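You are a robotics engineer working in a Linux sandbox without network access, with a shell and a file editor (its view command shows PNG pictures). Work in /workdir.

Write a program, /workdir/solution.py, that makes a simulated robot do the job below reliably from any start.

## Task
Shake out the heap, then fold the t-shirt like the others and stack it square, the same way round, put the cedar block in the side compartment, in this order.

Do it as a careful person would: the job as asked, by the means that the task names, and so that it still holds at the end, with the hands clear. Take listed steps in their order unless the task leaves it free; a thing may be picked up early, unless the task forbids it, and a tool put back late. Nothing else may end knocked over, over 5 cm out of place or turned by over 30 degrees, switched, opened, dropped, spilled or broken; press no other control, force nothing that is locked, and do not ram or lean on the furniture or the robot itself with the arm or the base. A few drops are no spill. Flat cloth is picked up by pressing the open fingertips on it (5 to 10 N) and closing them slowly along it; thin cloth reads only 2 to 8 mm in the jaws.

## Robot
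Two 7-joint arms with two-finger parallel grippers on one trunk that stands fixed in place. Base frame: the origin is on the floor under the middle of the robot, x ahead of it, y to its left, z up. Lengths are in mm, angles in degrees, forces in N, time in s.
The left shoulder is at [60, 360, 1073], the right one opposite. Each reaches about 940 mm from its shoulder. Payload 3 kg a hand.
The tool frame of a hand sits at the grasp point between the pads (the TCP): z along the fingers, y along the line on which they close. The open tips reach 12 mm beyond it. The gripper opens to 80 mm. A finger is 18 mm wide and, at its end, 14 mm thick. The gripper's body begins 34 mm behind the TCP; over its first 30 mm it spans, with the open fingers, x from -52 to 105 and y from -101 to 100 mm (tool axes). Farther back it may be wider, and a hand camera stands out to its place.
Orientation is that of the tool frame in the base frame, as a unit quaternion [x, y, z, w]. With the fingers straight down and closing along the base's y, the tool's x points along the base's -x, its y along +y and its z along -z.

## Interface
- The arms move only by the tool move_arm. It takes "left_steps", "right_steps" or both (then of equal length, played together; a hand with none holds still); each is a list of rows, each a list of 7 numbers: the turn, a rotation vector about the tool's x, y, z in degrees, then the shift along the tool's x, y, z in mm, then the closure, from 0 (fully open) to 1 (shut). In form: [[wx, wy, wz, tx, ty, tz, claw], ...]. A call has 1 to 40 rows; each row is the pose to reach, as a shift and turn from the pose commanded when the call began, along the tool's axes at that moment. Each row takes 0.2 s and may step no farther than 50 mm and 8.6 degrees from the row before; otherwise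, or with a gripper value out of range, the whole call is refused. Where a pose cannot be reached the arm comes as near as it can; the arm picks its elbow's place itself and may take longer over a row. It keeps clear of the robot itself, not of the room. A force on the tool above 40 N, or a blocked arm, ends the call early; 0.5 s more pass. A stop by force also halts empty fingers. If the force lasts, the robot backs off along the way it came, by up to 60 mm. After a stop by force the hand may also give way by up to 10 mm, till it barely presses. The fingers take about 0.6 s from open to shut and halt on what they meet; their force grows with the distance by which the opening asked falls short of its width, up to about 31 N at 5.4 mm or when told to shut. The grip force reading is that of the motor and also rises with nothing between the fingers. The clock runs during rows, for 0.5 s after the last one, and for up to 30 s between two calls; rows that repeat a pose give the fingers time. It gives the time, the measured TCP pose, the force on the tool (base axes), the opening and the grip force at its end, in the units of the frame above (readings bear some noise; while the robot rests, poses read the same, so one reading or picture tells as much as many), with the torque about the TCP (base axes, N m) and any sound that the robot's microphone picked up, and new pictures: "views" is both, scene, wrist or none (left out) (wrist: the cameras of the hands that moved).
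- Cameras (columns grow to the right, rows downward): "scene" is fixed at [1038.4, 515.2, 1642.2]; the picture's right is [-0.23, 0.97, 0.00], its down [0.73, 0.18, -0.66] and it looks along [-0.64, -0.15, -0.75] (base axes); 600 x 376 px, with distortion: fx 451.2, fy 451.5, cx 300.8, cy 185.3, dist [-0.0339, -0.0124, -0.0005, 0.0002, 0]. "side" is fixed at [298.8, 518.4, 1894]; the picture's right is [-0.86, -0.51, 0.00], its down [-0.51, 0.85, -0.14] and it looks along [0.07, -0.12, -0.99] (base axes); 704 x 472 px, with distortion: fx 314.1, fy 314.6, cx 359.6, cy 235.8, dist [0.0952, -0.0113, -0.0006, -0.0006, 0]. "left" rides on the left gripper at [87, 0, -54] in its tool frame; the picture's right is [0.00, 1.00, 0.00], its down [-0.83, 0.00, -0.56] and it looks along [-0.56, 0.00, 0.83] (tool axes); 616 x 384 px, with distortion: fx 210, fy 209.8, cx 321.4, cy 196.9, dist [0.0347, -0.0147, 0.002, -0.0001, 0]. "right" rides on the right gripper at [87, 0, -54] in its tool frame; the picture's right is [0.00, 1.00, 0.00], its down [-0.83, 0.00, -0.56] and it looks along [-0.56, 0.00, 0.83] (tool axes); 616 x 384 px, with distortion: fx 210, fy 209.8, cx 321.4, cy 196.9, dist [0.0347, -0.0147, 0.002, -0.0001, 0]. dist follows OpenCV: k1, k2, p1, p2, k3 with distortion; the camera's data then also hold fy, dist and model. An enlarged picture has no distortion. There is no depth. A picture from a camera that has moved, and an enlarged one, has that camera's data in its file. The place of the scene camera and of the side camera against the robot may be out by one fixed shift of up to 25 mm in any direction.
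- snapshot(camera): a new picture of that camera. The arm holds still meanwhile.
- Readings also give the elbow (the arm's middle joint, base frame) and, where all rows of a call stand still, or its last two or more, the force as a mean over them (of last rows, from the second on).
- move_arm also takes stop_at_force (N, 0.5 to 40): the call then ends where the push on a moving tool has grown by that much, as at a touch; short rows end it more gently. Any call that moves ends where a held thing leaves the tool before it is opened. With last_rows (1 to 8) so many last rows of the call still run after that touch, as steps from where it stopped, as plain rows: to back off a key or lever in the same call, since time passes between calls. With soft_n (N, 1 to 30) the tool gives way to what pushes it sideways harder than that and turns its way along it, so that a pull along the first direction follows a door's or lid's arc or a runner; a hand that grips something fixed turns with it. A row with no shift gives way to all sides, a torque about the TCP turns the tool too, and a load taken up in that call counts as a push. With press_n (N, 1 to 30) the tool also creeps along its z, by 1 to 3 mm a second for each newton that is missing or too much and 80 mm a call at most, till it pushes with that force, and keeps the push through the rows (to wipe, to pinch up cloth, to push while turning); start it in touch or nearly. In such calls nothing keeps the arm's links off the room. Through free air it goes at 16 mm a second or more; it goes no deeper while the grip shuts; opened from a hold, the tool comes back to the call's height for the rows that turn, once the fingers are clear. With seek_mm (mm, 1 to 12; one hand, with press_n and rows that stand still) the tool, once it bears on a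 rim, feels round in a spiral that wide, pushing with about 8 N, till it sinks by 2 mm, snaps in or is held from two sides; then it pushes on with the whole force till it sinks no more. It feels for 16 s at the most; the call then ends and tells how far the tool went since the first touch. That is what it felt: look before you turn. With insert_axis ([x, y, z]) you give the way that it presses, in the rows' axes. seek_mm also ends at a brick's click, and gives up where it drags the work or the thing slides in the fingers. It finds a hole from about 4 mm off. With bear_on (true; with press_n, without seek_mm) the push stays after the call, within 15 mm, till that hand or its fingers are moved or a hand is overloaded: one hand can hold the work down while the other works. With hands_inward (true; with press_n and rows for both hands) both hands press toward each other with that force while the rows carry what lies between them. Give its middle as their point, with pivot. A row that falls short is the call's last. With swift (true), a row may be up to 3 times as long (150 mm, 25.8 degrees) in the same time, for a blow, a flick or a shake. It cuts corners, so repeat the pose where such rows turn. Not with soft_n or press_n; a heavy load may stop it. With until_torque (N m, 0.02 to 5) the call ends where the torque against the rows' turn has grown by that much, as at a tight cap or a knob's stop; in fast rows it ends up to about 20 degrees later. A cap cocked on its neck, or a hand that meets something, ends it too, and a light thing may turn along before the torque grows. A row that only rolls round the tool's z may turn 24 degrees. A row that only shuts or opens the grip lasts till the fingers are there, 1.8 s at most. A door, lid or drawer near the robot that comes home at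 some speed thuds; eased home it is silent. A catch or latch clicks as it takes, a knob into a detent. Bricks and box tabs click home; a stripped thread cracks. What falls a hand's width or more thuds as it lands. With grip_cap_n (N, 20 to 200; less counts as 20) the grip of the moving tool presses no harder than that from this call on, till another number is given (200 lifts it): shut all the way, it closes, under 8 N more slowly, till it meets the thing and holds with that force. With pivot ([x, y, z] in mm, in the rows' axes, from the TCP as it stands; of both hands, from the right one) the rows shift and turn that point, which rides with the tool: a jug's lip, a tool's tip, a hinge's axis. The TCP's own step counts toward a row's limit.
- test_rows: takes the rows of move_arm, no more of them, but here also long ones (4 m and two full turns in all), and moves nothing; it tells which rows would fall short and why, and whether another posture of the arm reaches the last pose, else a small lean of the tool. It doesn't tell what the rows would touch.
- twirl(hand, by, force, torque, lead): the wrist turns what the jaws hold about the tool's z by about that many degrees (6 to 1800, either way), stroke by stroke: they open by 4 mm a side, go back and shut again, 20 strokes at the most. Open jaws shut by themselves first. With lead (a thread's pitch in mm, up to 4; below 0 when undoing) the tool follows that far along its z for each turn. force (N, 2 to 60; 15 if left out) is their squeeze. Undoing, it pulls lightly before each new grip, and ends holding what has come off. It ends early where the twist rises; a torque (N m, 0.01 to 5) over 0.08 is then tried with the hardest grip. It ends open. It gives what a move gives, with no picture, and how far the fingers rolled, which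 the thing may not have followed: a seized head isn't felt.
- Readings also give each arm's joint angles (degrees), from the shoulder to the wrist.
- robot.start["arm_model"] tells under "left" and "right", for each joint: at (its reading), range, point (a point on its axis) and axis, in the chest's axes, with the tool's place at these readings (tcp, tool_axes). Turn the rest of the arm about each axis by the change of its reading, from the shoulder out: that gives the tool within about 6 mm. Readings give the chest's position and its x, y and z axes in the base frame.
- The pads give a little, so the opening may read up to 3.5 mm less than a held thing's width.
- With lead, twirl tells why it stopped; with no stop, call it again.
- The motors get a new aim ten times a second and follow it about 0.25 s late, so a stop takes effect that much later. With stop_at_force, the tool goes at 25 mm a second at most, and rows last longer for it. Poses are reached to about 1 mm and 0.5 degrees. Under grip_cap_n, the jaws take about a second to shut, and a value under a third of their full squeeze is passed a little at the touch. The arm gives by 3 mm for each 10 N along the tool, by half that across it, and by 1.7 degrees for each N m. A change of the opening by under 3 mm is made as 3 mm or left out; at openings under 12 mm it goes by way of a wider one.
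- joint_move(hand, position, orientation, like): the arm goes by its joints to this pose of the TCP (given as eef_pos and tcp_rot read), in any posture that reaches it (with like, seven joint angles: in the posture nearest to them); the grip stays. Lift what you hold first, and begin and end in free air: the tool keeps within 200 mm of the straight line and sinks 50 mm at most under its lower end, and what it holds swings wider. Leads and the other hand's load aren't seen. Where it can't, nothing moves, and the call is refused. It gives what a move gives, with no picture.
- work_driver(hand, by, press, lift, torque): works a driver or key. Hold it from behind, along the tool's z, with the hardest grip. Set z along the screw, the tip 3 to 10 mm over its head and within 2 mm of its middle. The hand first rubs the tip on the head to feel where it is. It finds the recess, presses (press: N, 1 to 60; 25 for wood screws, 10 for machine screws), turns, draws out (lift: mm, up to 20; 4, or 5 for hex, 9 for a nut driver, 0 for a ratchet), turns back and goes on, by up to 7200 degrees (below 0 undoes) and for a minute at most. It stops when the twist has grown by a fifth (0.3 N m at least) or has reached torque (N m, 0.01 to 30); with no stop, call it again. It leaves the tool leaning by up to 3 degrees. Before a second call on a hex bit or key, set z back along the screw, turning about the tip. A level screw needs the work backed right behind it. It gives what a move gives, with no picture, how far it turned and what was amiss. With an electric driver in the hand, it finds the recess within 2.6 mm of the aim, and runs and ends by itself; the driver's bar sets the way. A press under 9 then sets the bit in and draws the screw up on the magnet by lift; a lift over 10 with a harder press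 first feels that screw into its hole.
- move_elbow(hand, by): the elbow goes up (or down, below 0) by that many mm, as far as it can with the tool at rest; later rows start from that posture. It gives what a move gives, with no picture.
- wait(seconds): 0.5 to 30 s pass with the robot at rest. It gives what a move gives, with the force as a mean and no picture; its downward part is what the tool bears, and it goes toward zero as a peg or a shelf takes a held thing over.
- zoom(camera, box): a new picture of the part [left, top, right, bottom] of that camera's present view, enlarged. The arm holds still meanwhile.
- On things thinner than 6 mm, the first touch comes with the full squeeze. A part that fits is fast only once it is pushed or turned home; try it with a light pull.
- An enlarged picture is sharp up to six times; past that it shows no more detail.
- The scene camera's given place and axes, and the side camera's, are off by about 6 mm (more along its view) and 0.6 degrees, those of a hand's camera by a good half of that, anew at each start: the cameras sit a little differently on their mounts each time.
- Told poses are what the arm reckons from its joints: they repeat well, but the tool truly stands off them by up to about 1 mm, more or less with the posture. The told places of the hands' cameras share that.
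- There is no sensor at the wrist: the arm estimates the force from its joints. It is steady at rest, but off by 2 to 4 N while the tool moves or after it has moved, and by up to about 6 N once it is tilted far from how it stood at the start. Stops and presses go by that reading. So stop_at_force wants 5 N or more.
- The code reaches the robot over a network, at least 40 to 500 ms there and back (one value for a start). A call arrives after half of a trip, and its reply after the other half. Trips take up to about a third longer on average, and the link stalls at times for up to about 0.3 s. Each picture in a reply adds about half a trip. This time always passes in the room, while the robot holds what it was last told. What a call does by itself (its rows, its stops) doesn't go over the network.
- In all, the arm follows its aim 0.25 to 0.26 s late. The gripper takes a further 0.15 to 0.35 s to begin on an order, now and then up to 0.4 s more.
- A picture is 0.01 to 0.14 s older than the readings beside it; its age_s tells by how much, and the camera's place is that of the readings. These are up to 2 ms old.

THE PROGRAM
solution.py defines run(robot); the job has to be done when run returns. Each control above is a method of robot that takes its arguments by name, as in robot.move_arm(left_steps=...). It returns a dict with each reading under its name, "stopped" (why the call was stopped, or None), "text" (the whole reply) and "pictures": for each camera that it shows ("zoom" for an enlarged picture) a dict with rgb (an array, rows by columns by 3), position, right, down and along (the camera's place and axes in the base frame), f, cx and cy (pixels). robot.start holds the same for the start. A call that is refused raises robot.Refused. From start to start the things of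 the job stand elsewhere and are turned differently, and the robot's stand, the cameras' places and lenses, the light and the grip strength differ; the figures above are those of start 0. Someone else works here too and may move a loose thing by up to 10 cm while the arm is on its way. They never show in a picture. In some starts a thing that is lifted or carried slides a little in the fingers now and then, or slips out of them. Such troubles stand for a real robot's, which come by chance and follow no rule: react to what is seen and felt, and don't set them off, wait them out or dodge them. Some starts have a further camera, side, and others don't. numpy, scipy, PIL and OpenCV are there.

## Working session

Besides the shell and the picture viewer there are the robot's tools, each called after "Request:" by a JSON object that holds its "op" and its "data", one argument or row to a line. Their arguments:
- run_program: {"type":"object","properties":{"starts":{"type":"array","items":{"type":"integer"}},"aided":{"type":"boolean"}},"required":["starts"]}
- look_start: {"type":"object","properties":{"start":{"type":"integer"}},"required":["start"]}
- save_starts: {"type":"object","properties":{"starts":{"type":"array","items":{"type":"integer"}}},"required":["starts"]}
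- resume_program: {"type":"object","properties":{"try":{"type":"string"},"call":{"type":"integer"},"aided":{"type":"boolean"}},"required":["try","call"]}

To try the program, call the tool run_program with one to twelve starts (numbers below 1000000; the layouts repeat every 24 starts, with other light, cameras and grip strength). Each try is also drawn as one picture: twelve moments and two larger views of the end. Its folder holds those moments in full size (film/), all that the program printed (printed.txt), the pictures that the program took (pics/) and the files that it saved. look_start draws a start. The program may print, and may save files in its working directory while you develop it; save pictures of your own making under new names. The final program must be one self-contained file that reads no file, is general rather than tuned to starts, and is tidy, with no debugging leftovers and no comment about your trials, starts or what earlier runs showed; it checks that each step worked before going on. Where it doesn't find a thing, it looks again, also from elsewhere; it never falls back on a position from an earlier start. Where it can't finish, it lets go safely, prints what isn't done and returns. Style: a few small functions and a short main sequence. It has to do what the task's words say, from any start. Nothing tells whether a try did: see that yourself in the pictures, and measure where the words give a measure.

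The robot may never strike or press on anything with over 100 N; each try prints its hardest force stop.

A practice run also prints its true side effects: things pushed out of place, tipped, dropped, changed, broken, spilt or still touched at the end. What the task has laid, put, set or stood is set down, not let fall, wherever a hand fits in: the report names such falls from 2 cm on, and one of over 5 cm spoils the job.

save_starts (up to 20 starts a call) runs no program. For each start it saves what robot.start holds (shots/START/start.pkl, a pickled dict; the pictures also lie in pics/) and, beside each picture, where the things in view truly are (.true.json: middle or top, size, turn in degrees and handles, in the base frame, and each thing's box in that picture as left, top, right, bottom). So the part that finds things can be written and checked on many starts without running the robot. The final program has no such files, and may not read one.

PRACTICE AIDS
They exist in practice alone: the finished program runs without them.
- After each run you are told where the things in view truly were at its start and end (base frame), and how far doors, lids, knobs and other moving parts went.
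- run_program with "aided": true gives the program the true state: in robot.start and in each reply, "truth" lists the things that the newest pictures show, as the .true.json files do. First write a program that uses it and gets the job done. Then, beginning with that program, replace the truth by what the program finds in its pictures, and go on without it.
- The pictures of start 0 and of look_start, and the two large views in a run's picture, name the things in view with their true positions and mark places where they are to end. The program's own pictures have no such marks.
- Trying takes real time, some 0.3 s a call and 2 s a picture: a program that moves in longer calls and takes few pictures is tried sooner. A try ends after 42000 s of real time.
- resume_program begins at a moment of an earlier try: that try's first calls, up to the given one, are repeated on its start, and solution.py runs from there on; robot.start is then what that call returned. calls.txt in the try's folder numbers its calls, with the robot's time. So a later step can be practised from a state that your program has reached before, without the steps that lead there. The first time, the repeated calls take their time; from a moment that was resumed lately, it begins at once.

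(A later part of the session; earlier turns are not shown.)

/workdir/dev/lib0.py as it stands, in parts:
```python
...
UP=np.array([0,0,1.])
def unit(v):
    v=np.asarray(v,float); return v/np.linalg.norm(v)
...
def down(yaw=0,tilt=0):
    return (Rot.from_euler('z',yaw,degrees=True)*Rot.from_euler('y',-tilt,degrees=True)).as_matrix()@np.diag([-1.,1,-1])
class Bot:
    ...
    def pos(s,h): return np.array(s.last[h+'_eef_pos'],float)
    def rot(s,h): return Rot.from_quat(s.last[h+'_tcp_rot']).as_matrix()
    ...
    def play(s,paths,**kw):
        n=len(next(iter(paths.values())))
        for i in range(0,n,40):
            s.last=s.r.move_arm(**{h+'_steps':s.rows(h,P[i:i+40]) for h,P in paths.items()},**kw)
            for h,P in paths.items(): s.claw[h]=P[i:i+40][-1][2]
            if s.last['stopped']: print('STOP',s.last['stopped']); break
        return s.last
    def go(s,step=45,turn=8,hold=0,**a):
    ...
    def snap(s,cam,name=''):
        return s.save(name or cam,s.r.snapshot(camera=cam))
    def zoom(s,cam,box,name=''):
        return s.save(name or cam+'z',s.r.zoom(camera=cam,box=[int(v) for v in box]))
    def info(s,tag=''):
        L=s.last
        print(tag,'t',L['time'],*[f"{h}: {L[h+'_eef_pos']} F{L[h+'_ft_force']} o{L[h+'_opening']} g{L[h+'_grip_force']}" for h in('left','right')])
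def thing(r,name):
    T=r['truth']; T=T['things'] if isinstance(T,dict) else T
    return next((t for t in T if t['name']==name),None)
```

Request:
{"op": "run_program", "data": {
  "starts": [1,6,19,14],
  "aided": true
}}

```text
start 1: the program ran to its end; ended at 36 s after 20 calls; force stops 0; side effects: child tee is still touched; picture: runs/006_start1/film.png
truly, at the start (base frame, mm): yellow t-shirt middle [552.0, -377.0, 806.0], its own corners (two of the hem, then the upper outer ends) [[535.0, -369.0, 781.0], [564.0, -429.0, 781.0], [584.0, -467.0, 785.0], [492.0, -299.0, 781.0]], the middle of its top edge [544.0, -492.0, 781.0], 24% lying open; cedar block middle [477.0, -95.0, 791.0], turned -85.0 degrees; side compartment top [649.0, 459.0, 785.0], turned -78.0 degrees; photo slide middle [700.0, -390.0, 781.0], turned -91.0 degrees; checked napkin middle [585.0, -168.0, 803.0], its own corners [[675.0, -199.0, 807.0], [604.0, -238.0, 796.0], [573.0, -245.0, 794.0], [514.0, -127.0, 780.0]], 25% lying open; photo slide middle [700.0, -455.0, 781.0], turned -84.0 degrees; battery middle [740.0, -40.0, 805.0], turned -48.0 degrees; photo slide middle [700.0, -520.0, 781.0], turned -90.0 degrees; battery middle [740.0, -85.0, 805.0], turned 161.0 degrees; coin saucer middle [770.0, -260.0, 789.0], turned 90.0 degrees; viewer switch middle [800.0, -512.0, 816.0], turned to 0.0 degrees (shut 0.0, open 60.0); rechargeable battery middle [800.0, -40.0, 805.0], turned -71.0 degrees; blunt pencil middle [725.0, -600.0, 783.0], turned -90.0 degrees; slide viewer middle [843.0, -463.0, 827.0], turned -79.0 degrees; rechargeable battery middle [800.0, -85.0, 805.0], turned -180.0 degrees; blunt pencil middle [725.0, -626.0, 783.0], turned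 -87.0 degrees
truly, at the end (base frame, mm): yellow t-shirt middle [553.0, 112.0, 1168.0], its own corners (two of the hem, then the upper outer ends) [[583.0, 98.0, 1050.0], [568.0, -81.0, 1231.0], [548.0, -24.0, 990.0], [556.0, 346.0, 1234.0]], the middle of its top edge [561.0, 223.0, 1073.0], 22% lying open; cedar block middle [477.0, -95.0, 791.0], turned -85.0 degrees; side compartment top [649.0, 459.0, 785.0], turned -78.0 degrees
truly, parts that move: viewer switch turns from 0 (shut) to 60 (open) degrees: 0 at the start, 0 to 0 on the way, 0 at the end; viewer contact arm turns from 0 (shut) to 100 (open) degrees: 100 at the start, 100 to 100 on the way, 100 at the end
 t 7.4 left: [410.0, 419.9, 1099.9] F[-4.4, 1.0, 4.1] o80.0 g0.1 right: [552.1, -377.3, 821.9] F[-0.1, 0.3, 1.9] o10.5 g25.4
 t 12.4 left: [409.9, 419.6, 1099.9] F[-3.8, 0.8, 3.8] o80.0 g0.2 right: [559.3, 121.6, 1399.3] F[1.9, -0.9, 2.1] o9.9 g23.5
305.7613294124603
left [[581.0, 182.0, 1193.0], [590.0, 209.0, 1311.0], [642.0, 179.0, 1388.0], [512.0, 87.0, 1183.0]] [663.0, 136.0, 1326.0] 0.15
left [[589.0, 191.0, 1194.0], [587.0, 210.0, 1310.0], [641.0, 181.0, 1389.0], [517.0, 92.0, 1180.0]] [662.0, 143.0, 1327.0] 0.14
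grasp t 19.1 left: [515.1, 83.5, 1199.6] F[-4.2, 1.4, 3.7] o2.7 g28.0 right: [559.1, 121.6, 1399.0] F[2.2, 0.3, 0.8] o9.9 g23.6
short left 6.0 [ 558.   244.3 1300.3] [ 560.  250. 1300.]
short right 5.5 [ 558.    -5.  1300.9] [ 560.  -10. 1300.]
level t 20.7 left: [558.0, 244.3, 1300.3] F[-4.3, -10.4, 2.1] o2.9 g28.9 right: [558.0, -5.0, 1300.9] F[3.1, 12.5, 3.5] o9.9 g23.0
short right 5.3 [ 409.8 -184.6 1102.6] [ 410. -180. 1100.]
swapped t 25.8 left: [561.2, 121.2, 1549.9] F[-3.6, 0.9, 3.1] o2.7 g28.7 right: [409.8, -184.6, 1102.6] F[1.8, 0.4, 1.3] o80.0 g0.0
682.4779515266418
right [[591.0, 197.0, 1276.0], [555.0, 75.0, 1091.0], [613.0, 109.0, 1122.0], [558.0, 128.0, 1534.0]] [559.0, 167.0, 1361.0] 0.1
right [[603.0, 186.0, 1273.0], [555.0, 109.0, 1094.0], [620.0, 96.0, 1122.0], [558.0, 128.0, 1534.0]] [571.0, 163.0, 1359.0] 0.1
grasp t 31.3 left: [561.0, 121.4, 1549.7] F[-3.2, 0.7, 3.6] o2.7 g29.0 right: [556.4, 78.6, 1107.8] F[0.9, -0.6, 1.5] o2.3 g29.0
level t 34.1 left: [559.3, 249.0, 1300.1] F[-3.3, 1.2, 3.5] o2.7 g29.9 right: [559.7, -10.0, 1300.7] F[2.3, -0.2, 1.1] o2.3 g29.0
level t 35.4 left: [559.5, 339.9, 1250.0] F[-4.0, 0.0, 3.3] o2.7 g28.9 right: [559.8, -100.1, 1249.8] F[3.7, 1.2, 2.1] o2.3 g29.0
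scene [[582.0, 98.0, 1049.0], [568.0, -81.0, 1231.0], [544.0, -23.0, 990.0], [556.0, 346.0, 1234.0]] [558.0, 223.0, 1074.0] 0.21
side [[582.0, 97.0, 1050.0], [568.0, -81.0, 1231.0], [541.0, -23.0, 989.0], [556.0, 346.0, 1234.0]] [558.0, 223.0, 1073.0] 0.22
left [[582.0, 98.0, 1049.0], [568.0, -81.0, 1231.0], [546.0, -23.0, 990.0], [556.0, 346.0, 1234.0]] [559.0, 223.0, 1073.0] 0.21
right [[582.0, 98.0, 1050.0], [568.0, -81.0, 1231.0], [548.0, -24.0, 990.0], [556.0, 346.0, 1234.0]] [559.0, 223.0, 1073.0] 0.22
913.7975747585297

start 6: the program ran to its end; ended at 38 s after 20 calls; force stops 0; side effects: child tee is still touched; picture: runs/006_start6/film.png
truly, at the start (base frame, mm): yellow t-shirt middle [511.0, -361.0, 806.0], its own corners (two of the hem, then the upper outer ends) [[493.0, -356.0, 781.0], [532.0, -410.0, 781.0], [557.0, -444.0, 785.0], [439.0, -294.0, 781.0]], the middle of its top edge [522.0, -475.0, 781.0], 24% lying open; cedar block middle [476.0, -55.0, 791.0], turned -90.0 degrees; side compartment top [608.0, 539.0, 785.0], turned -97.0 degrees; battery middle [740.0, 10.0, 805.0], turned -48.0 degrees; checked napkin middle [585.0, -118.0, 803.0], its own corners [[675.0, -149.0, 807.0], [604.0, -188.0, 796.0], [573.0, -195.0, 794.0], [514.0, -77.0, 780.0]], 25% lying open; battery middle [740.0, -35.0, 805.0], turned 161.0 degrees; rechargeable battery middle [800.0, 10.0, 805.0], turned -71.0 degrees; photo slide middle [700.0, -340.0, 781.0], turned -91.0 degrees; rechargeable battery middle [800.0, -35.0, 805.0], turned -180.0 degrees; photo slide middle [700.0, -405.0, 781.0], turned -84.0 degrees; battery middle [800.0, -80.0, 805.0], turned -157.0 degrees; photo slide middle [700.0, -470.0, 781.0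], turned -90.0 degrees; coin saucer middle [770.0, -210.0, 789.0], turned 90.0 degrees; viewer switch middle [800.0, -462.0, 816.0], turned to 0.0 degrees (shut 0.0, open 60.0); blunt pencil middle [725.0, -550.0, 783.0], turned -90.0 degrees; slide viewer middle [843.0, -413.0, 827.0], turned -79.0 degrees
truly, at the end (base frame, mm): yellow t-shirt middle [557.0, 125.0, 1159.0], its own corners (two of the hem, then the upper outer ends) [[567.0, 326.0, 1225.0], [585.0, 187.0, 1105.0], [565.0, -92.0, 1231.0], [545.0, 230.0, 952.0]], the middle of its top edge [545.0, -8.0, 1048.0], 16% lying open; cedar block middle [476.0, -55.0, 791.0], turned -90.0 degrees; side compartment top [608.0, 539.0, 785.0], turned -97.0 degrees; checked napkin middle [585.0, -118.0, 803.0], its own corners [[675.0, -149.0, 807.0], [604.0, -188.0, 796.0], [573.0, -195.0, 794.0], [514.0, -77.0, 780.0]], 25% lying open
truly, parts that move: viewer switch turns from 0 (shut) to 60 (open) degrees: 0 at the start, 0 to 0 on the way, 0 at the end; viewer contact arm turns from 0 (shut) to 100 (open) degrees: 100 at the start, 100 to 100 on the way, 100 at the end
 t 7.0 left: [409.6, 419.9, 1099.7] F[-1.0, -0.7, 0.7] o80.1 g0.0 right: [510.9, -361.0, 822.8] F[1.0, -0.3, 0.8] o10.2 g28.2
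 t 13.0 left: [409.7, 420.1, 1099.6] F[-1.6, 1.0, -1.3] o80.1 g0.0 right: [560.1, 120.4, 1398.5] F[2.0, 2.0, 0.7] o9.6 g26.4
317.57374572753906
left [[584.0, 182.0, 1185.0], [578.0, 207.0, 1295.0], [631.0, 186.0, 1380.0], [540.0, 70.0, 1187.0]] [662.0, 123.0, 1344.0] 0.14
left [[587.0, 167.0, 1184.0], [579.0, 203.0, 1294.0], [631.0, 185.0, 1380.0], [541.0, 71.0, 1186.0]] [663.0, 121.0, 1344.0] 0.13
grasp t 19.4 left: [586.3, 177.2, 1201.8] F[-0.6, 0.0, -0.3] o3.6 g29.5 right: [560.5, 120.2, 1398.1] F[2.8, 1.6, 0.8] o9.6 g25.9
level t 21.0 left: [559.9, 247.8, 1300.0] F[-2.2, -6.9, -0.5] o3.6 g28.8 right: [559.3, -8.0, 1300.8] F[3.1, 6.4, 1.3] o9.6 g26.5
swapped t 27.0 left: [559.9, 121.3, 1550.4] F[-1.3, -0.1, -1.5] o3.6 g29.1 right: [410.6, -181.4, 1100.2] F[1.3, 2.0, 0.7] o79.8 g0.1
718.6033289432526
right [[568.0, 109.0, 1524.0], [594.0, 145.0, 1397.0], [602.0, 51.0, 1121.0], [542.0, 150.0, 1239.0]] [600.0, 66.0, 1157.0] 0.08
right [[568.0, 110.0, 1524.0], [595.0, 145.0, 1397.0], [603.0, 66.0, 1119.0], [542.0, 148.0, 1238.0]] [605.0, 75.0, 1156.0] 0.08
grasp t 32.0 left: [560.2, 121.3, 1549.6] F[-1.4, -1.1, -1.8] o3.6 g29.4 right: [605.0, 54.8, 1137.5] F[1.7, 0.0, 0.6] o2.7 g29.0
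level t 34.3 left: [559.6, 249.9, 1300.2] F[0.6, -0.4, -0.4] o3.6 g29.2 right: [559.6, -9.7, 1299.5] F[1.0, 1.4, -0.5] o2.7 g29.1
level t 36.4 left: [561.1, 338.8, 1250.7] F[-2.6, 1.9, -2.1] o3.6 g29.0 right: [559.8, -99.7, 1249.9] F[1.2, 3.2, 1.7] o2.7 g29.2
scene [[567.0, 326.0, 1225.0], [585.0, 187.0, 1105.0], [565.0, -92.0, 1231.0], [546.0, 230.0, 951.0]] [546.0, -8.0, 1048.0] 0.16
side [[567.0, 326.0, 1225.0], [584.0, 187.0, 1105.0], [565.0, -92.0, 1231.0], [544.0, 231.0, 952.0]] [545.0, -8.0, 1048.0] 0.17
left [[567.0, 326.0, 1225.0], [585.0, 187.0, 1105.0], [565.0, -92.0, 1231.0], [546.0, 230.0, 952.0]] [545.0, -8.0, 1048.0] 0.16
right [[567.0, 326.0, 1225.0], [585.0, 187.0, 1105.0], [565.0, -92.0, 1231.0], [545.0, 230.0, 952.0]] [545.0, -8.0, 1048.0] 0.16
940.2969989776611

start 19: the program ran to its end; ended at 33 s after 20 calls; force stops 0; side effects: child tee is still touched; picture: runs/006_start19/film.png
truly, at the start (base frame, mm): yellow t-shirt middle [526.0, -433.0, 806.0], its own corners (two of the hem, then the upper outer ends) [[509.0, -426.0, 781.0], [542.0, -484.0, 781.0], [563.0, -520.0, 785.0], [461.0, -358.0, 781.0]], the middle of its top edge [525.0, -548.0, 781.0], 24% lying open; cedar block middle [467.0, -101.0, 791.0], turned -105.0 degrees; side compartment top [580.0, 463.0, 785.0], turned -104.0 degrees; checked napkin middle [585.0, -167.0, 803.0], its own corners [[675.0, -199.0, 807.0], [605.0, -238.0, 796.0], [573.0, -245.0, 794.0], [514.0, -127.0, 780.0]], 25% lying open; battery middle [740.0, -40.0, 805.0], turned -48.0 degrees; battery middle [740.0, -85.0, 805.0], turned 161.0 degrees; rechargeable battery middle [800.0, -40.0, 805.0], turned -71.0 degrees; photo slide middle [700.0, -390.0, 781.0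], turned -91.0 degrees; rechargeable battery middle [800.0, -85.0, 805.0], turned -180.0 degrees; coin saucer middle [770.0, -260.0, 789.0], turned 90.0 degrees; photo slide middle [700.0, -455.0, 781.0], turned -84.0 degrees; battery middle [800.0, -130.0, 805.0], turned -157.0 degrees
truly, at the end (base frame, mm): yellow t-shirt middle [554.0, 126.0, 1152.0], its own corners (two of the hem, then the upper outer ends) [[606.0, 93.0, 1056.0], [560.0, -99.0, 1240.0], [556.0, 13.0, 955.0], [557.0, 345.0, 1230.0]], the middle of its top edge [566.0, 249.0, 1067.0], 23% lying open; cedar block middle [467.0, -101.0, 791.0], turned -105.0 degrees; side compartment top [580.0, 463.0, 785.0], turned -104.0 degrees
truly, parts that move: viewer switch turns from 0 (shut) to 60 (open) degrees: 0 at the start, 0 to 0 on the way, 0 at the end; viewer contact arm turns from 0 (shut) to 100 (open) degrees: 100 at the start, 100 to 100 on the way, 100 at the end
 t 6.9 left: [410.1, 420.2, 1100.0] F[3.2, -0.8, -0.6] o80.0 g0.0 right: [525.9, -433.2, 822.2] F[-1.0, -0.1, 1.5] o10.7 g24.9
 t 12.2 left: [410.0, 420.4, 1099.9] F[3.3, -1.0, 0.1] o80.0 g0.1 right: [562.4, 120.4, 1399.4] F[-1.4, 0.8, -0.5] o9.9 g23.2
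304.9577205181122
left [[568.0, 164.0, 1188.0], [581.0, 180.0, 1299.0], [626.0, 180.0, 1369.0], [542.0, 75.0, 1181.0]] [663.0, 141.0, 1333.0] 0.13
left [[602.0, 129.0, 1206.0], [586.0, 180.0, 1298.0], [627.0, 181.0, 1369.0], [534.0, 74.0, 1182.0]] [662.0, 144.0, 1334.0] 0.13
grasp t 17.0 left: [545.4, 70.3, 1198.2] F[2.5, -1.6, -0.2] o2.6 g27.3 right: [562.3, 119.9, 1399.8] F[-1.5, -0.4, -0.2] o9.9 g23.3
level t 18.6 left: [558.5, 245.9, 1299.3] F[2.3, -11.2, -1.0] o2.7 g27.1 right: [559.0, -5.8, 1300.7] F[-2.2, 10.6, 1.6] o9.4 g21.5
swapped t 23.1 left: [560.9, 122.0, 1550.0] F[3.1, -0.1, -0.3] o2.6 g26.6 right: [409.8, -183.5, 1102.3] F[-2.9, -0.3, -0.6] o80.0 g0.0
606.2060730457306
right [[639.0, 141.0, 1271.0], [538.0, 73.0, 1089.0], [600.0, 54.0, 1125.0], [558.0, 126.0, 1530.0]] [591.0, 154.0, 1363.0] 0.11
right [[631.0, 146.0, 1269.0], [540.0, 77.0, 1089.0], [598.0, 57.0, 1125.0], [559.0, 127.0, 1530.0]] [589.0, 155.0, 1363.0] 0.11
grasp t 29.1 left: [561.3, 121.9, 1549.6] F[2.9, -0.6, -0.8] o2.6 g27.3 right: [539.0, 76.6, 1105.5] F[-3.5, 0.6, 0.2] o2.4 g27.6
level t 31.8 left: [559.4, 248.6, 1300.6] F[2.5, -0.9, 0.1] o2.6 g26.8 right: [560.5, -9.5, 1299.7] F[-3.5, 1.0, 0.4] o2.4 g27.0
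level t 33.0 left: [559.2, 339.9, 1250.2] F[2.5, -0.2, -0.7] o2.6 g26.8 right: [558.9, -99.6, 1250.0] F[-2.6, 1.4, -1.5] o2.4 g27.2
scene [[599.0, 92.0, 1056.0], [559.0, -99.0, 1241.0], [553.0, 13.0, 955.0], [557.0, 345.0, 1230.0]] [566.0, 248.0, 1068.0] 0.22
side [[606.0, 94.0, 1055.0], [559.0, -99.0, 1240.0], [559.0, 12.0, 955.0], [557.0, 345.0, 1230.0]] [568.0, 248.0, 1067.0] 0.24
left [[614.0, 93.0, 1058.0], [559.0, -99.0, 1240.0], [554.0, 13.0, 955.0], [557.0, 345.0, 1230.0]] [566.0, 249.0, 1067.0] 0.24
right [[608.0, 93.0, 1056.0], [559.0, -99.0, 1240.0], [554.0, 13.0, 955.0], [557.0, 345.0, 1230.0]] [565.0, 249.0, 1067.0] 0.23
822.6243062019348

start 14: the program ran to its end; ended at 39 s after 20 calls; force stops 0; side effects: child tee is still touched; picture: runs/006_start14/film.png
truly, at the start (base frame, mm): yellow t-shirt middle [620.0, -373.0, 806.0], its own corners (two of the hem, then the upper outer ends) [[602.0, -366.0, 781.0], [636.0, -424.0, 781.0], [658.0, -459.0, 785.0], [553.0, -300.0, 781.0]], the middle of its top edge [621.0, -488.0, 781.0], 24% lying open; cedar block middle [559.0, -112.0, 791.0], turned -80.0 degrees; side compartment top [709.0, 483.0, 785.0], turned -86.0 degrees; photo slide middle [800.0, -390.0, 781.0], turned -91.0 degrees; photo slide middle [800.0, -455.0, 781.0], turned -84.0 degrees; checked napkin middle [685.0, -167.0, 803.0], its own corners [[775.0, -199.0, 808.0], [704.0, -238.0, 796.0], [672.0, -245.0, 795.0], [614.0, -126.0, 780.0]], 25% lying open; photo slide middle [800.0, -520.0, 781.0], turned -90.0 degrees; battery middle [840.0, -40.0, 805.0], turned -48.0 degrees; battery middle [840.0, -85.0, 805.0], turned 161.0 degrees
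truly, at the end (base frame, mm): yellow t-shirt middle [562.0, 118.0, 1171.0], its own corners (two of the hem, then the upper outer ends) [[562.0, 91.0, 1055.0], [569.0, -75.0, 1229.0], [540.0, -55.0, 1058.0], [563.0, 335.0, 1235.0]], the middle of its top edge [564.0, 203.0, 1075.0], 22% lying open; cedar block middle [559.0, -112.0, 791.0], turned -80.0 degrees; side compartment top [709.0, 483.0, 785.0], turned -86.0 degrees
truly, parts that move: viewer switch turns from 0 (shut) to 60 (open) degrees: 0 at the start, 0 to 0 on the way, 0 at the end
 t 6.5 left: [409.8, 420.0, 1099.9] F[1.0, 1.9, -0.4] o80.1 g0.2 right: [619.1, -373.4, 822.2] F[2.6, -0.2, 2.3] o9.9 g30.1
 t 11.5 left: [410.0, 419.9, 1099.8] F[1.1, 1.7, -0.6] o80.1 g0.1 right: [560.8, 120.3, 1400.7] F[3.1, -2.3, 1.1] o9.3 g28.3
274.8990304470062
left [[592.0, 166.0, 1189.0], [604.0, 195.0, 1293.0], [630.0, 194.0, 1387.0], [519.0, 65.0, 1187.0]] [665.0, 137.0, 1334.0] 0.15
left [[608.0, 143.0, 1200.0], [612.0, 194.0, 1295.0], [628.0, 195.0, 1385.0], [534.0, 65.0, 1183.0]] [661.0, 141.0, 1332.0] 0.12
grasp t 18.1 left: [521.3, 60.4, 1204.1] F[0.6, 0.5, 0.6] o2.7 g30.6 right: [561.4, 119.9, 1400.1] F[3.4, -0.9, -0.3] o9.3 g28.2
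short left 7.2 [ 559.   243.  1298.7] [ 560.  250. 1300.]
short right 7.4 [ 558.1   -2.9 1300.3] [ 560.  -10. 1300.]
level t 19.9 left: [559.0, 243.0, 1298.7] F[1.4, -13.2, -2.2] o3.0 g30.6 right: [558.1, -2.9, 1300.3] F[3.6, 12.6, 2.1] o9.3 g28.4
short right 7.2 [ 409.7 -187.  1101.8] [ 410. -180. 1100.]
swapped t 24.7 left: [560.2, 121.8, 1550.1] F[1.1, 0.6, -1.2] o2.7 g30.9 right: [409.7, -187.0, 1101.8] F[2.4, -1.4, 0.2] o79.5 g0.1
643.6808578968048
right [[628.0, 140.0, 1267.0], [597.0, 110.0, 1097.0], [502.0, 116.0, 1120.0], [563.0, 117.0, 1536.0]] [586.0, 172.0, 1353.0] 0.12
right [[632.0, 135.0, 1267.0], [629.0, 128.0, 1101.0], [514.0, 145.0, 1123.0], [563.0, 117.0, 1536.0]] [593.0, 172.0, 1354.0] 0.11
grasp t 33.9 left: [560.2, 121.9, 1550.2] F[-0.7, 1.2, -1.1] o2.7 g31.4 right: [599.2, 114.0, 1113.6] F[4.0, -0.9, 0.7] o1.8 g11.9
level t 36.7 left: [560.4, 248.3, 1299.8] F[2.0, 0.6, 0.8] o2.7 g30.6 right: [560.5, -10.7, 1299.7] F[2.9, -1.4, -0.5] o1.8 g11.4
level t 37.9 left: [560.1, 340.2, 1249.9] F[1.9, 1.0, -0.5] o2.7 g30.8 right: [560.2, -99.8, 1249.6] F[3.1, -0.3, 0.2] o1.8 g11.7
scene [[564.0, 90.0, 1056.0], [568.0, -75.0, 1229.0], [547.0, -55.0, 1055.0], [563.0, 335.0, 1236.0]] [567.0, 203.0, 1075.0] 0.21
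side [[562.0, 90.0, 1055.0], [569.0, -75.0, 1229.0], [535.0, -55.0, 1057.0], [563.0, 335.0, 1235.0]] [564.0, 203.0, 1075.0] 0.23
left [[559.0, 91.0, 1056.0], [569.0, -75.0, 1229.0], [540.0, -55.0, 1058.0], [563.0, 335.0, 1235.0]] [563.0, 203.0, 1075.0] 0.22
right [[560.0, 91.0, 1055.0], [569.0, -75.0, 1229.0], [543.0, -55.0, 1058.0], [563.0, 335.0, 1235.0]] [563.0, 203.0, 1075.0] 0.22
955.2529208660126
```

```bash
cd /workdir; ls runs/006_start1/pics | grep png; python3 -c "
import cv2,numpy as np,glob
rows=[]
for s in (1,6,19):
    fs=sorted(glob.glob(f'runs/006_start{s}/pics/*.png'))[4:]
    ims=[cv2.resize(cv2.imread(f),(462,288),interpolation=cv2.INTER_AREA) for f in fs]
    rows+= [np.hstack(ims[:4]),np.hstack(ims[4:8])]
cv2.imwrite('tmp/a.png',np.vstack(rows))
"
```

```text
000_left.png
000_right.png
000_scene.png
000_side.png
006_left.png
008_left.png
015_right.png
017_right.png
022_scene.png
023_side.png
024_left.png
025_right.png
```

View /workdir/tmp/a.png

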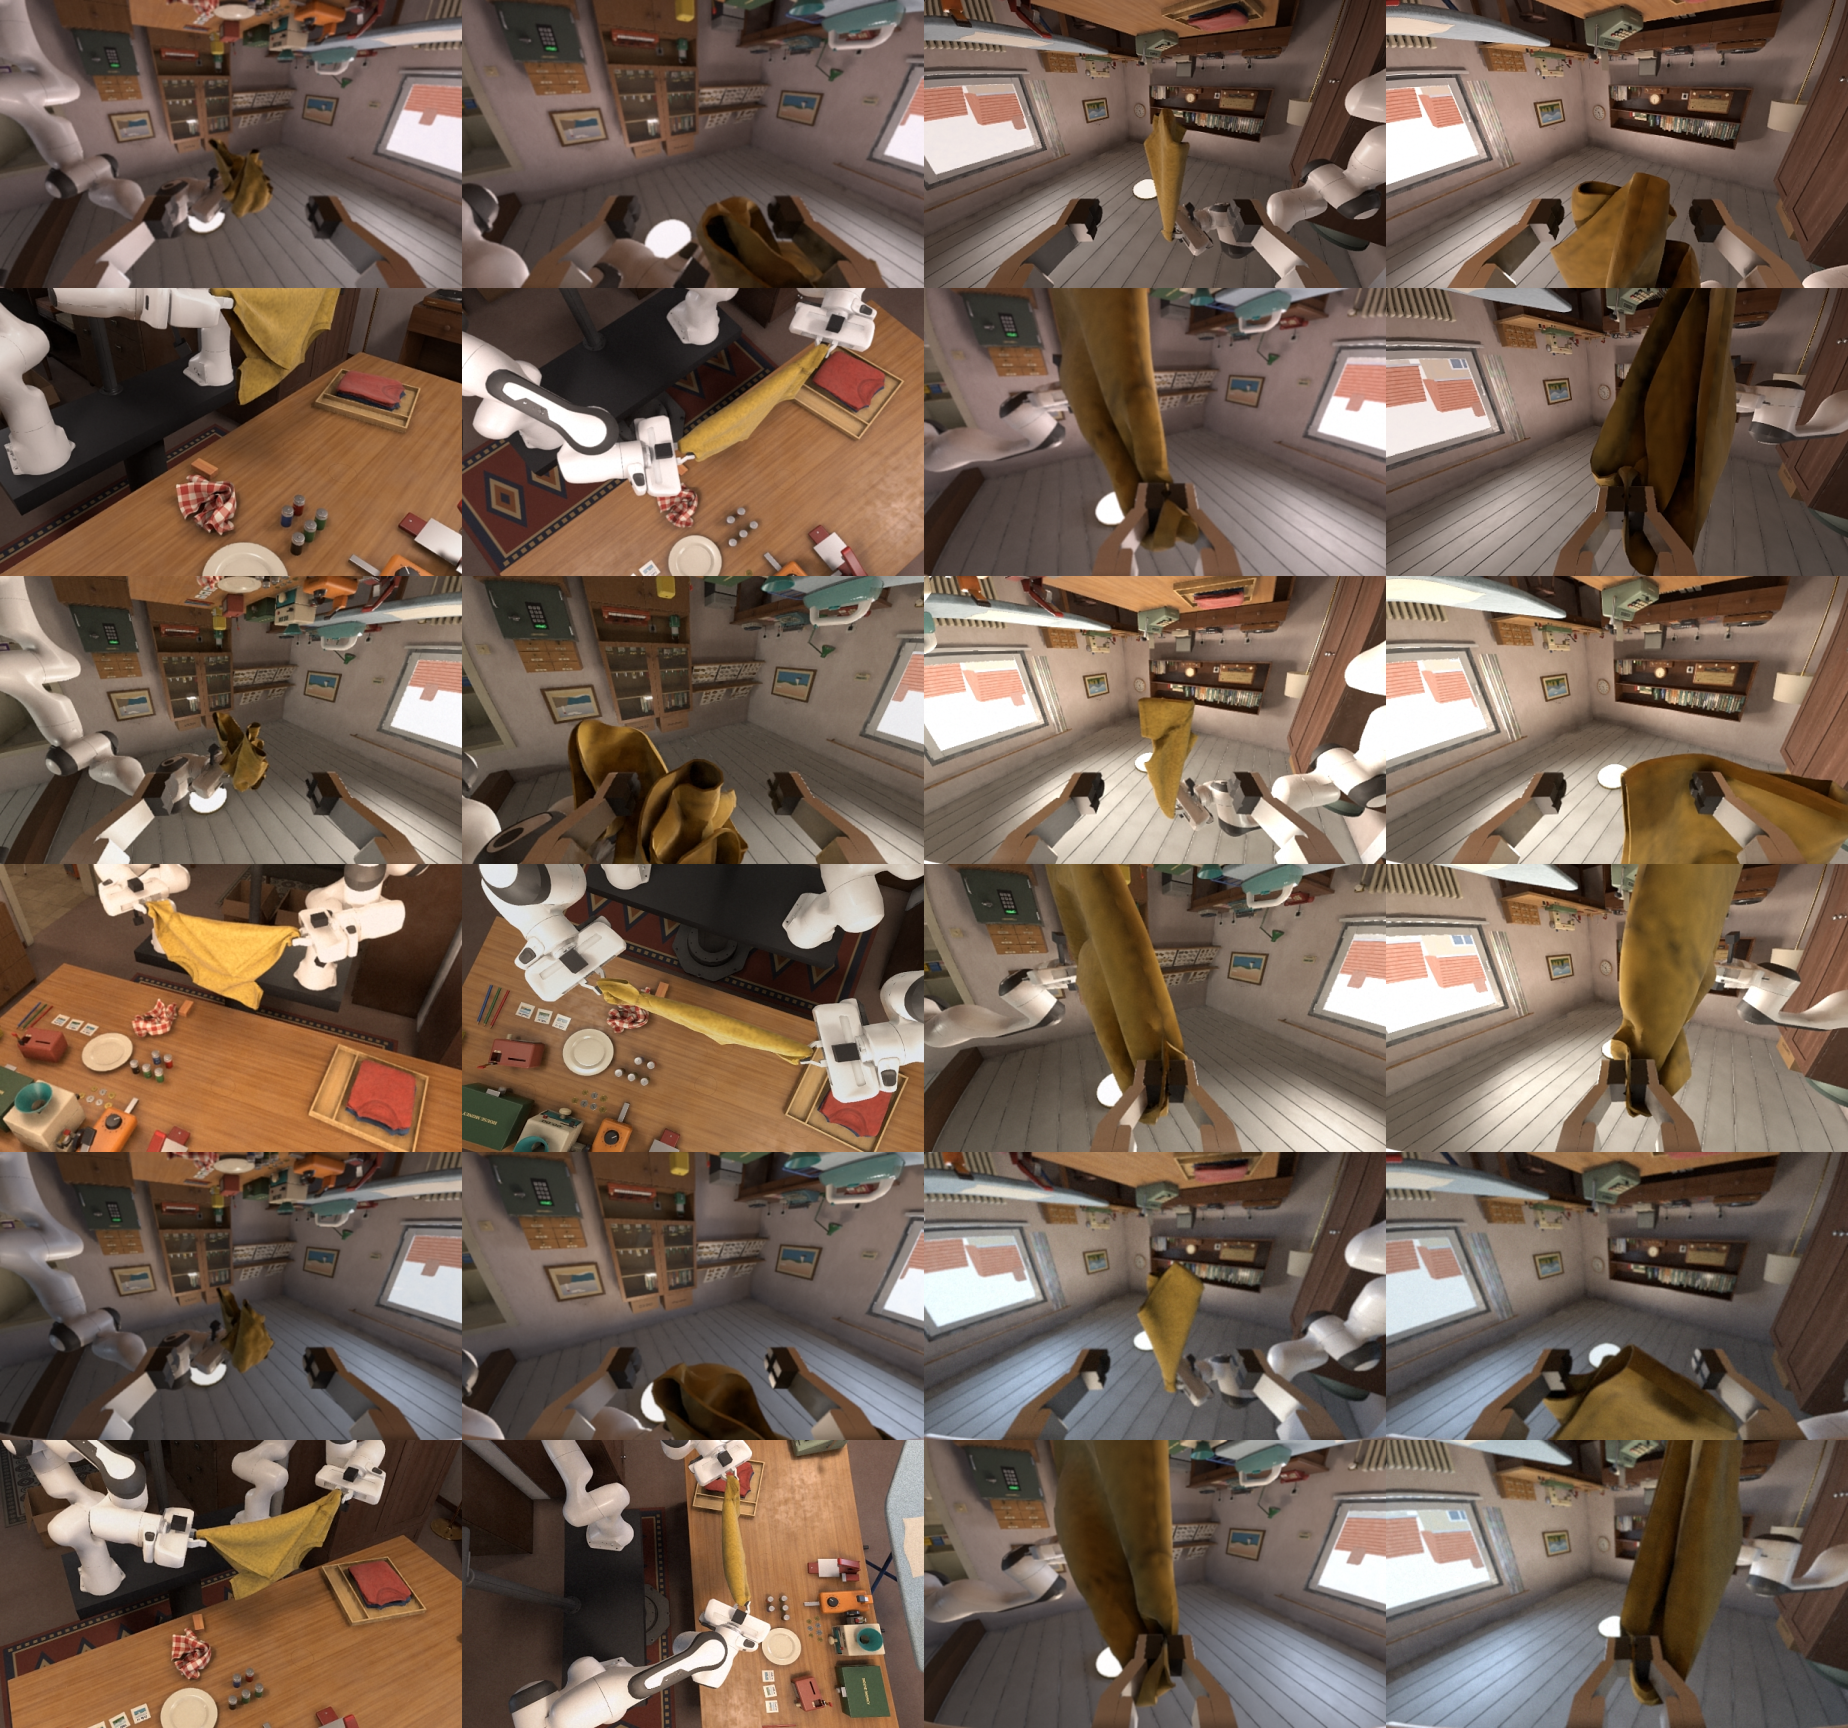

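```bash
cd /workdir; cat >> dev/lib0.py <<'EOF'
SG={'left':1,'right':-1}
SH={h:np.array([60,360*SG[h],1073.]) for h in SG}
def other(h): return 'left' if h=='right' else 'right'
def span(h,p,R):
    z=R[:,2]; w=p-207*z-SH[h]; a=w@z; return np.hypot(a,np.linalg.norm(w-a*z)-88)
def lean(h,p,R,lim=695):
    p=np.asarray(p,float); ax=unit(np.cross(p-SH[h],UP))
    for a in range(0,91,2):
        Q=Rot.from_rotvec(ax*np.radians(a)).as_matrix()@R
        if span(h,p,Q)<lim: break
    return Q
LOG=open('log.txt','a')
def print(*a):
    LOG.write(' '.join(str(x) for x in a)+'\n'); LOG.flush()
START=int(os.getcwd().split('start')[-1].split('_')[0]) if 'start' in os.getcwd() else -1
def shirt(b,cam,tag=''):
    r=b.snap(cam,cam+tag); t=thing(r,'yellow t-shirt')
    if t is None: print('not seen',cam); return shirt(b,'side') if cam!='side' else None
    print(cam,tag,t['own_corners'],t['neck'],t['lies_open']); return np.array(t['own_corners']+[t['neck']])
EOF
cat > dev/e3.py <<'EOF'
def P(h,p,R,c=None): return (p,lean(h,p,R),c)
def pinch(b,h,p,R,claw=0.4):
    b.go(**{h:[P(h,[p[0],p[1],850],R,claw),P(h,[p[0],p[1],800],R,claw)]})
    b.play({h:[(b.pos(h),b.rot(h),c) for c in [claw]*4+list(np.linspace(claw,1,6))+[1]]},press_n=6); b.info('pinch')
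def run(robot):
    b=Bot(robot); t0=time.time()
    var={1:'A',25:'B',49:'C',6:'A',30:'B',54:'C',19:'A',43:'B',67:'C',73:'D',78:'D',91:'D'}[START]; print(var)
    U=50 if START%24==6 else 0
    sh=np.array(thing(robot.start,'yellow t-shirt')['centre'])
    C=np.array([520,120+U,0.])
    O={h:down(-SG[h]*60,80) for h in SG}; V={h:down(-SG[h]*90,0) for h in SG}
    a,h='right','left'
    b.go(right=[([sh[0],sh[1],920],down(0,0)),([sh[0],sh[1],822],)],left=[(C+[-150,300,1050],O['left'])]*2)
    b.go(right=(None,None,1))
    b.go(right=[([sh[0],sh[1],1150],),P(a,C+[0,0,1300],down(45,0))],hold=3); b.info()
    def take(h,idx):
        k=shirt(b,h); i=min(idx,key=lambda i:k[i,2]); d=O[h][:,2]
        b.go(**{h:(k[i]-d*110+[0,0,-10],O[h],0.2)}); p=shirt(b,h)[i]+[0,0,12]
        b.go(**{h:[(p+[0,0,-30],O[h],0.2),(p,O[h],0.2),(p,O[h],1)]}); b.info('grasp'); return i
    def swap(a,h):
        s=np.array([0,SG[h],0])
        b.go(**{h:(C+s*100+[0,0,1270],),a:(C-s*100+[0,0,1270],)})
        b.go(**{h:[(None,),(None,),P(h,C+[0,0,1400],down(-SG[h]*50,20))],a:[(None,None,0),(None,None,0),(C-s*330+[-150,0,1100],down(-SG[a]*65,56))]},hold=3); b.info('swapped')
    if var=='D':
        i=take(h,[2,3]); swap(a,h); a,h=h,a
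    i=take(h,[0,1]); swap(a,h); a,h=h,a
    s=np.array([0,SG[h],0])
    if var in 'AD':
        for k,yaw in enumerate((-50,-85,-120,-155)):
            if k: b.go(**{a:P(a,C+[0,0,1400],down(SG[a]*yaw,0))},hold=2)
            shirt(b,h,'hang'); b.zoom(h,[200,0,440,300],'hangz')
        k=shirt(b,h); off=k[1-i]-b.pos(a); print('off',off)
        p=k[1-i]+[0,0,12]; d=O[h][:,2]
        b.go(**{h:(p-d*110,O[h],0.3)}); p=shirt(b,h)[1-i]+[0,0,12]
        b.go(**{h:[(p,O[h],0.3),(p,O[h],1)]}); b.info('grasp2')
    else:
        if var=='C':
            take(h,[2,3])
            b.go(**{g:P(g,[700,180+U+SG[g]*205,1100],V[g]) for g in SG}); b.info('diag'); shirt(b,'scene')
            b.go(**{g:[P(g,[690,180+U+SG[g]*205,1040],V[g]),P(g,[460,180+U+SG[g]*205,810],V[g])] for g in SG}); b.info('laid')
            b.go(**{h:[(None,None,0.3),(None,None,0.3),(b.pos(h)+[0,0,80],),([560,180+U+SG[h]*60,1080],down(-SG[h]*30,-25))]})
        else:
            b.go(**{a:[P(a,[760,150+U,1230],V[a]),P(a,[430,330+U,830],V[a])]}); b.info('laid')
            b.go(**{h:P(h,[560,150+U,1100],down(45,-15))})
        k=shirt(b,h,'table'); shirt(b,'side')
        p=k[1-i]+unit(k[i]-k[1-i])*12+unit(k[4]-k[1-i])*12
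        pinch(b,h,p,down(-SG[h]*60,0))
        b.go(**{g:(b.pos(g)+[0,0,120],) for g in SG})
    b.go(**{g:P(g,[600,180+U+SG[g]*100,1250],V[g]) for g in SG}); b.info('up'); shirt(b,'side')
    b.go(**{g:P(g,[600,180+U+SG[g]*135,1250],V[g]) for g in SG},step=10,stop_at_force=6); b.info('stretch')
    w=np.linalg.norm(b.pos('left')-b.pos('right'))/2-3; print('w',w)
    b.play({g:[P(g,np.array([600+dx,180+U+SG[g]*w,1250+dz]),V[g],1) for dx,dz in [(0,0)]+[(0,-110),(0,-110),(0,0),(0,0)]*2+[(0,0)]] for g in SG},swift=True); b.info('shaken')
    shirt(b,'side'); shirt(b,'scene')
    b.go(**{g:[P(g,[790,180+U+SG[g]*w,1150],V[g]),P(g,[770,180+U+SG[g]*w,1090],V[g]),P(g,[560,180+U+SG[g]*w,860],V[g]),P(g,[440,180+U+SG[g]*w,805],V[g])] for g in SG},step=35); b.info('laid')
    b.go(**{g:[(None,None,0.6),(None,None,0.6),(b.pos(g)+[-20,SG[g]*30,20],),(b.pos(g)+[-20,SG[g]*30,120],)] for g in SG})
    b.go(left=([570,180+U,1050],down(0,-30),0),right=([450,-250,1050],down(0,0),0))
    shirt(b,'left','flat'); b.zoom('left',[150,30,490,330],'flatz'); shirt(b,'side'); b.info(); print(time.time()-t0)
EOF
cat dev/lib0.py dev/e3.py > solution.py
```

```text
(no output)
```

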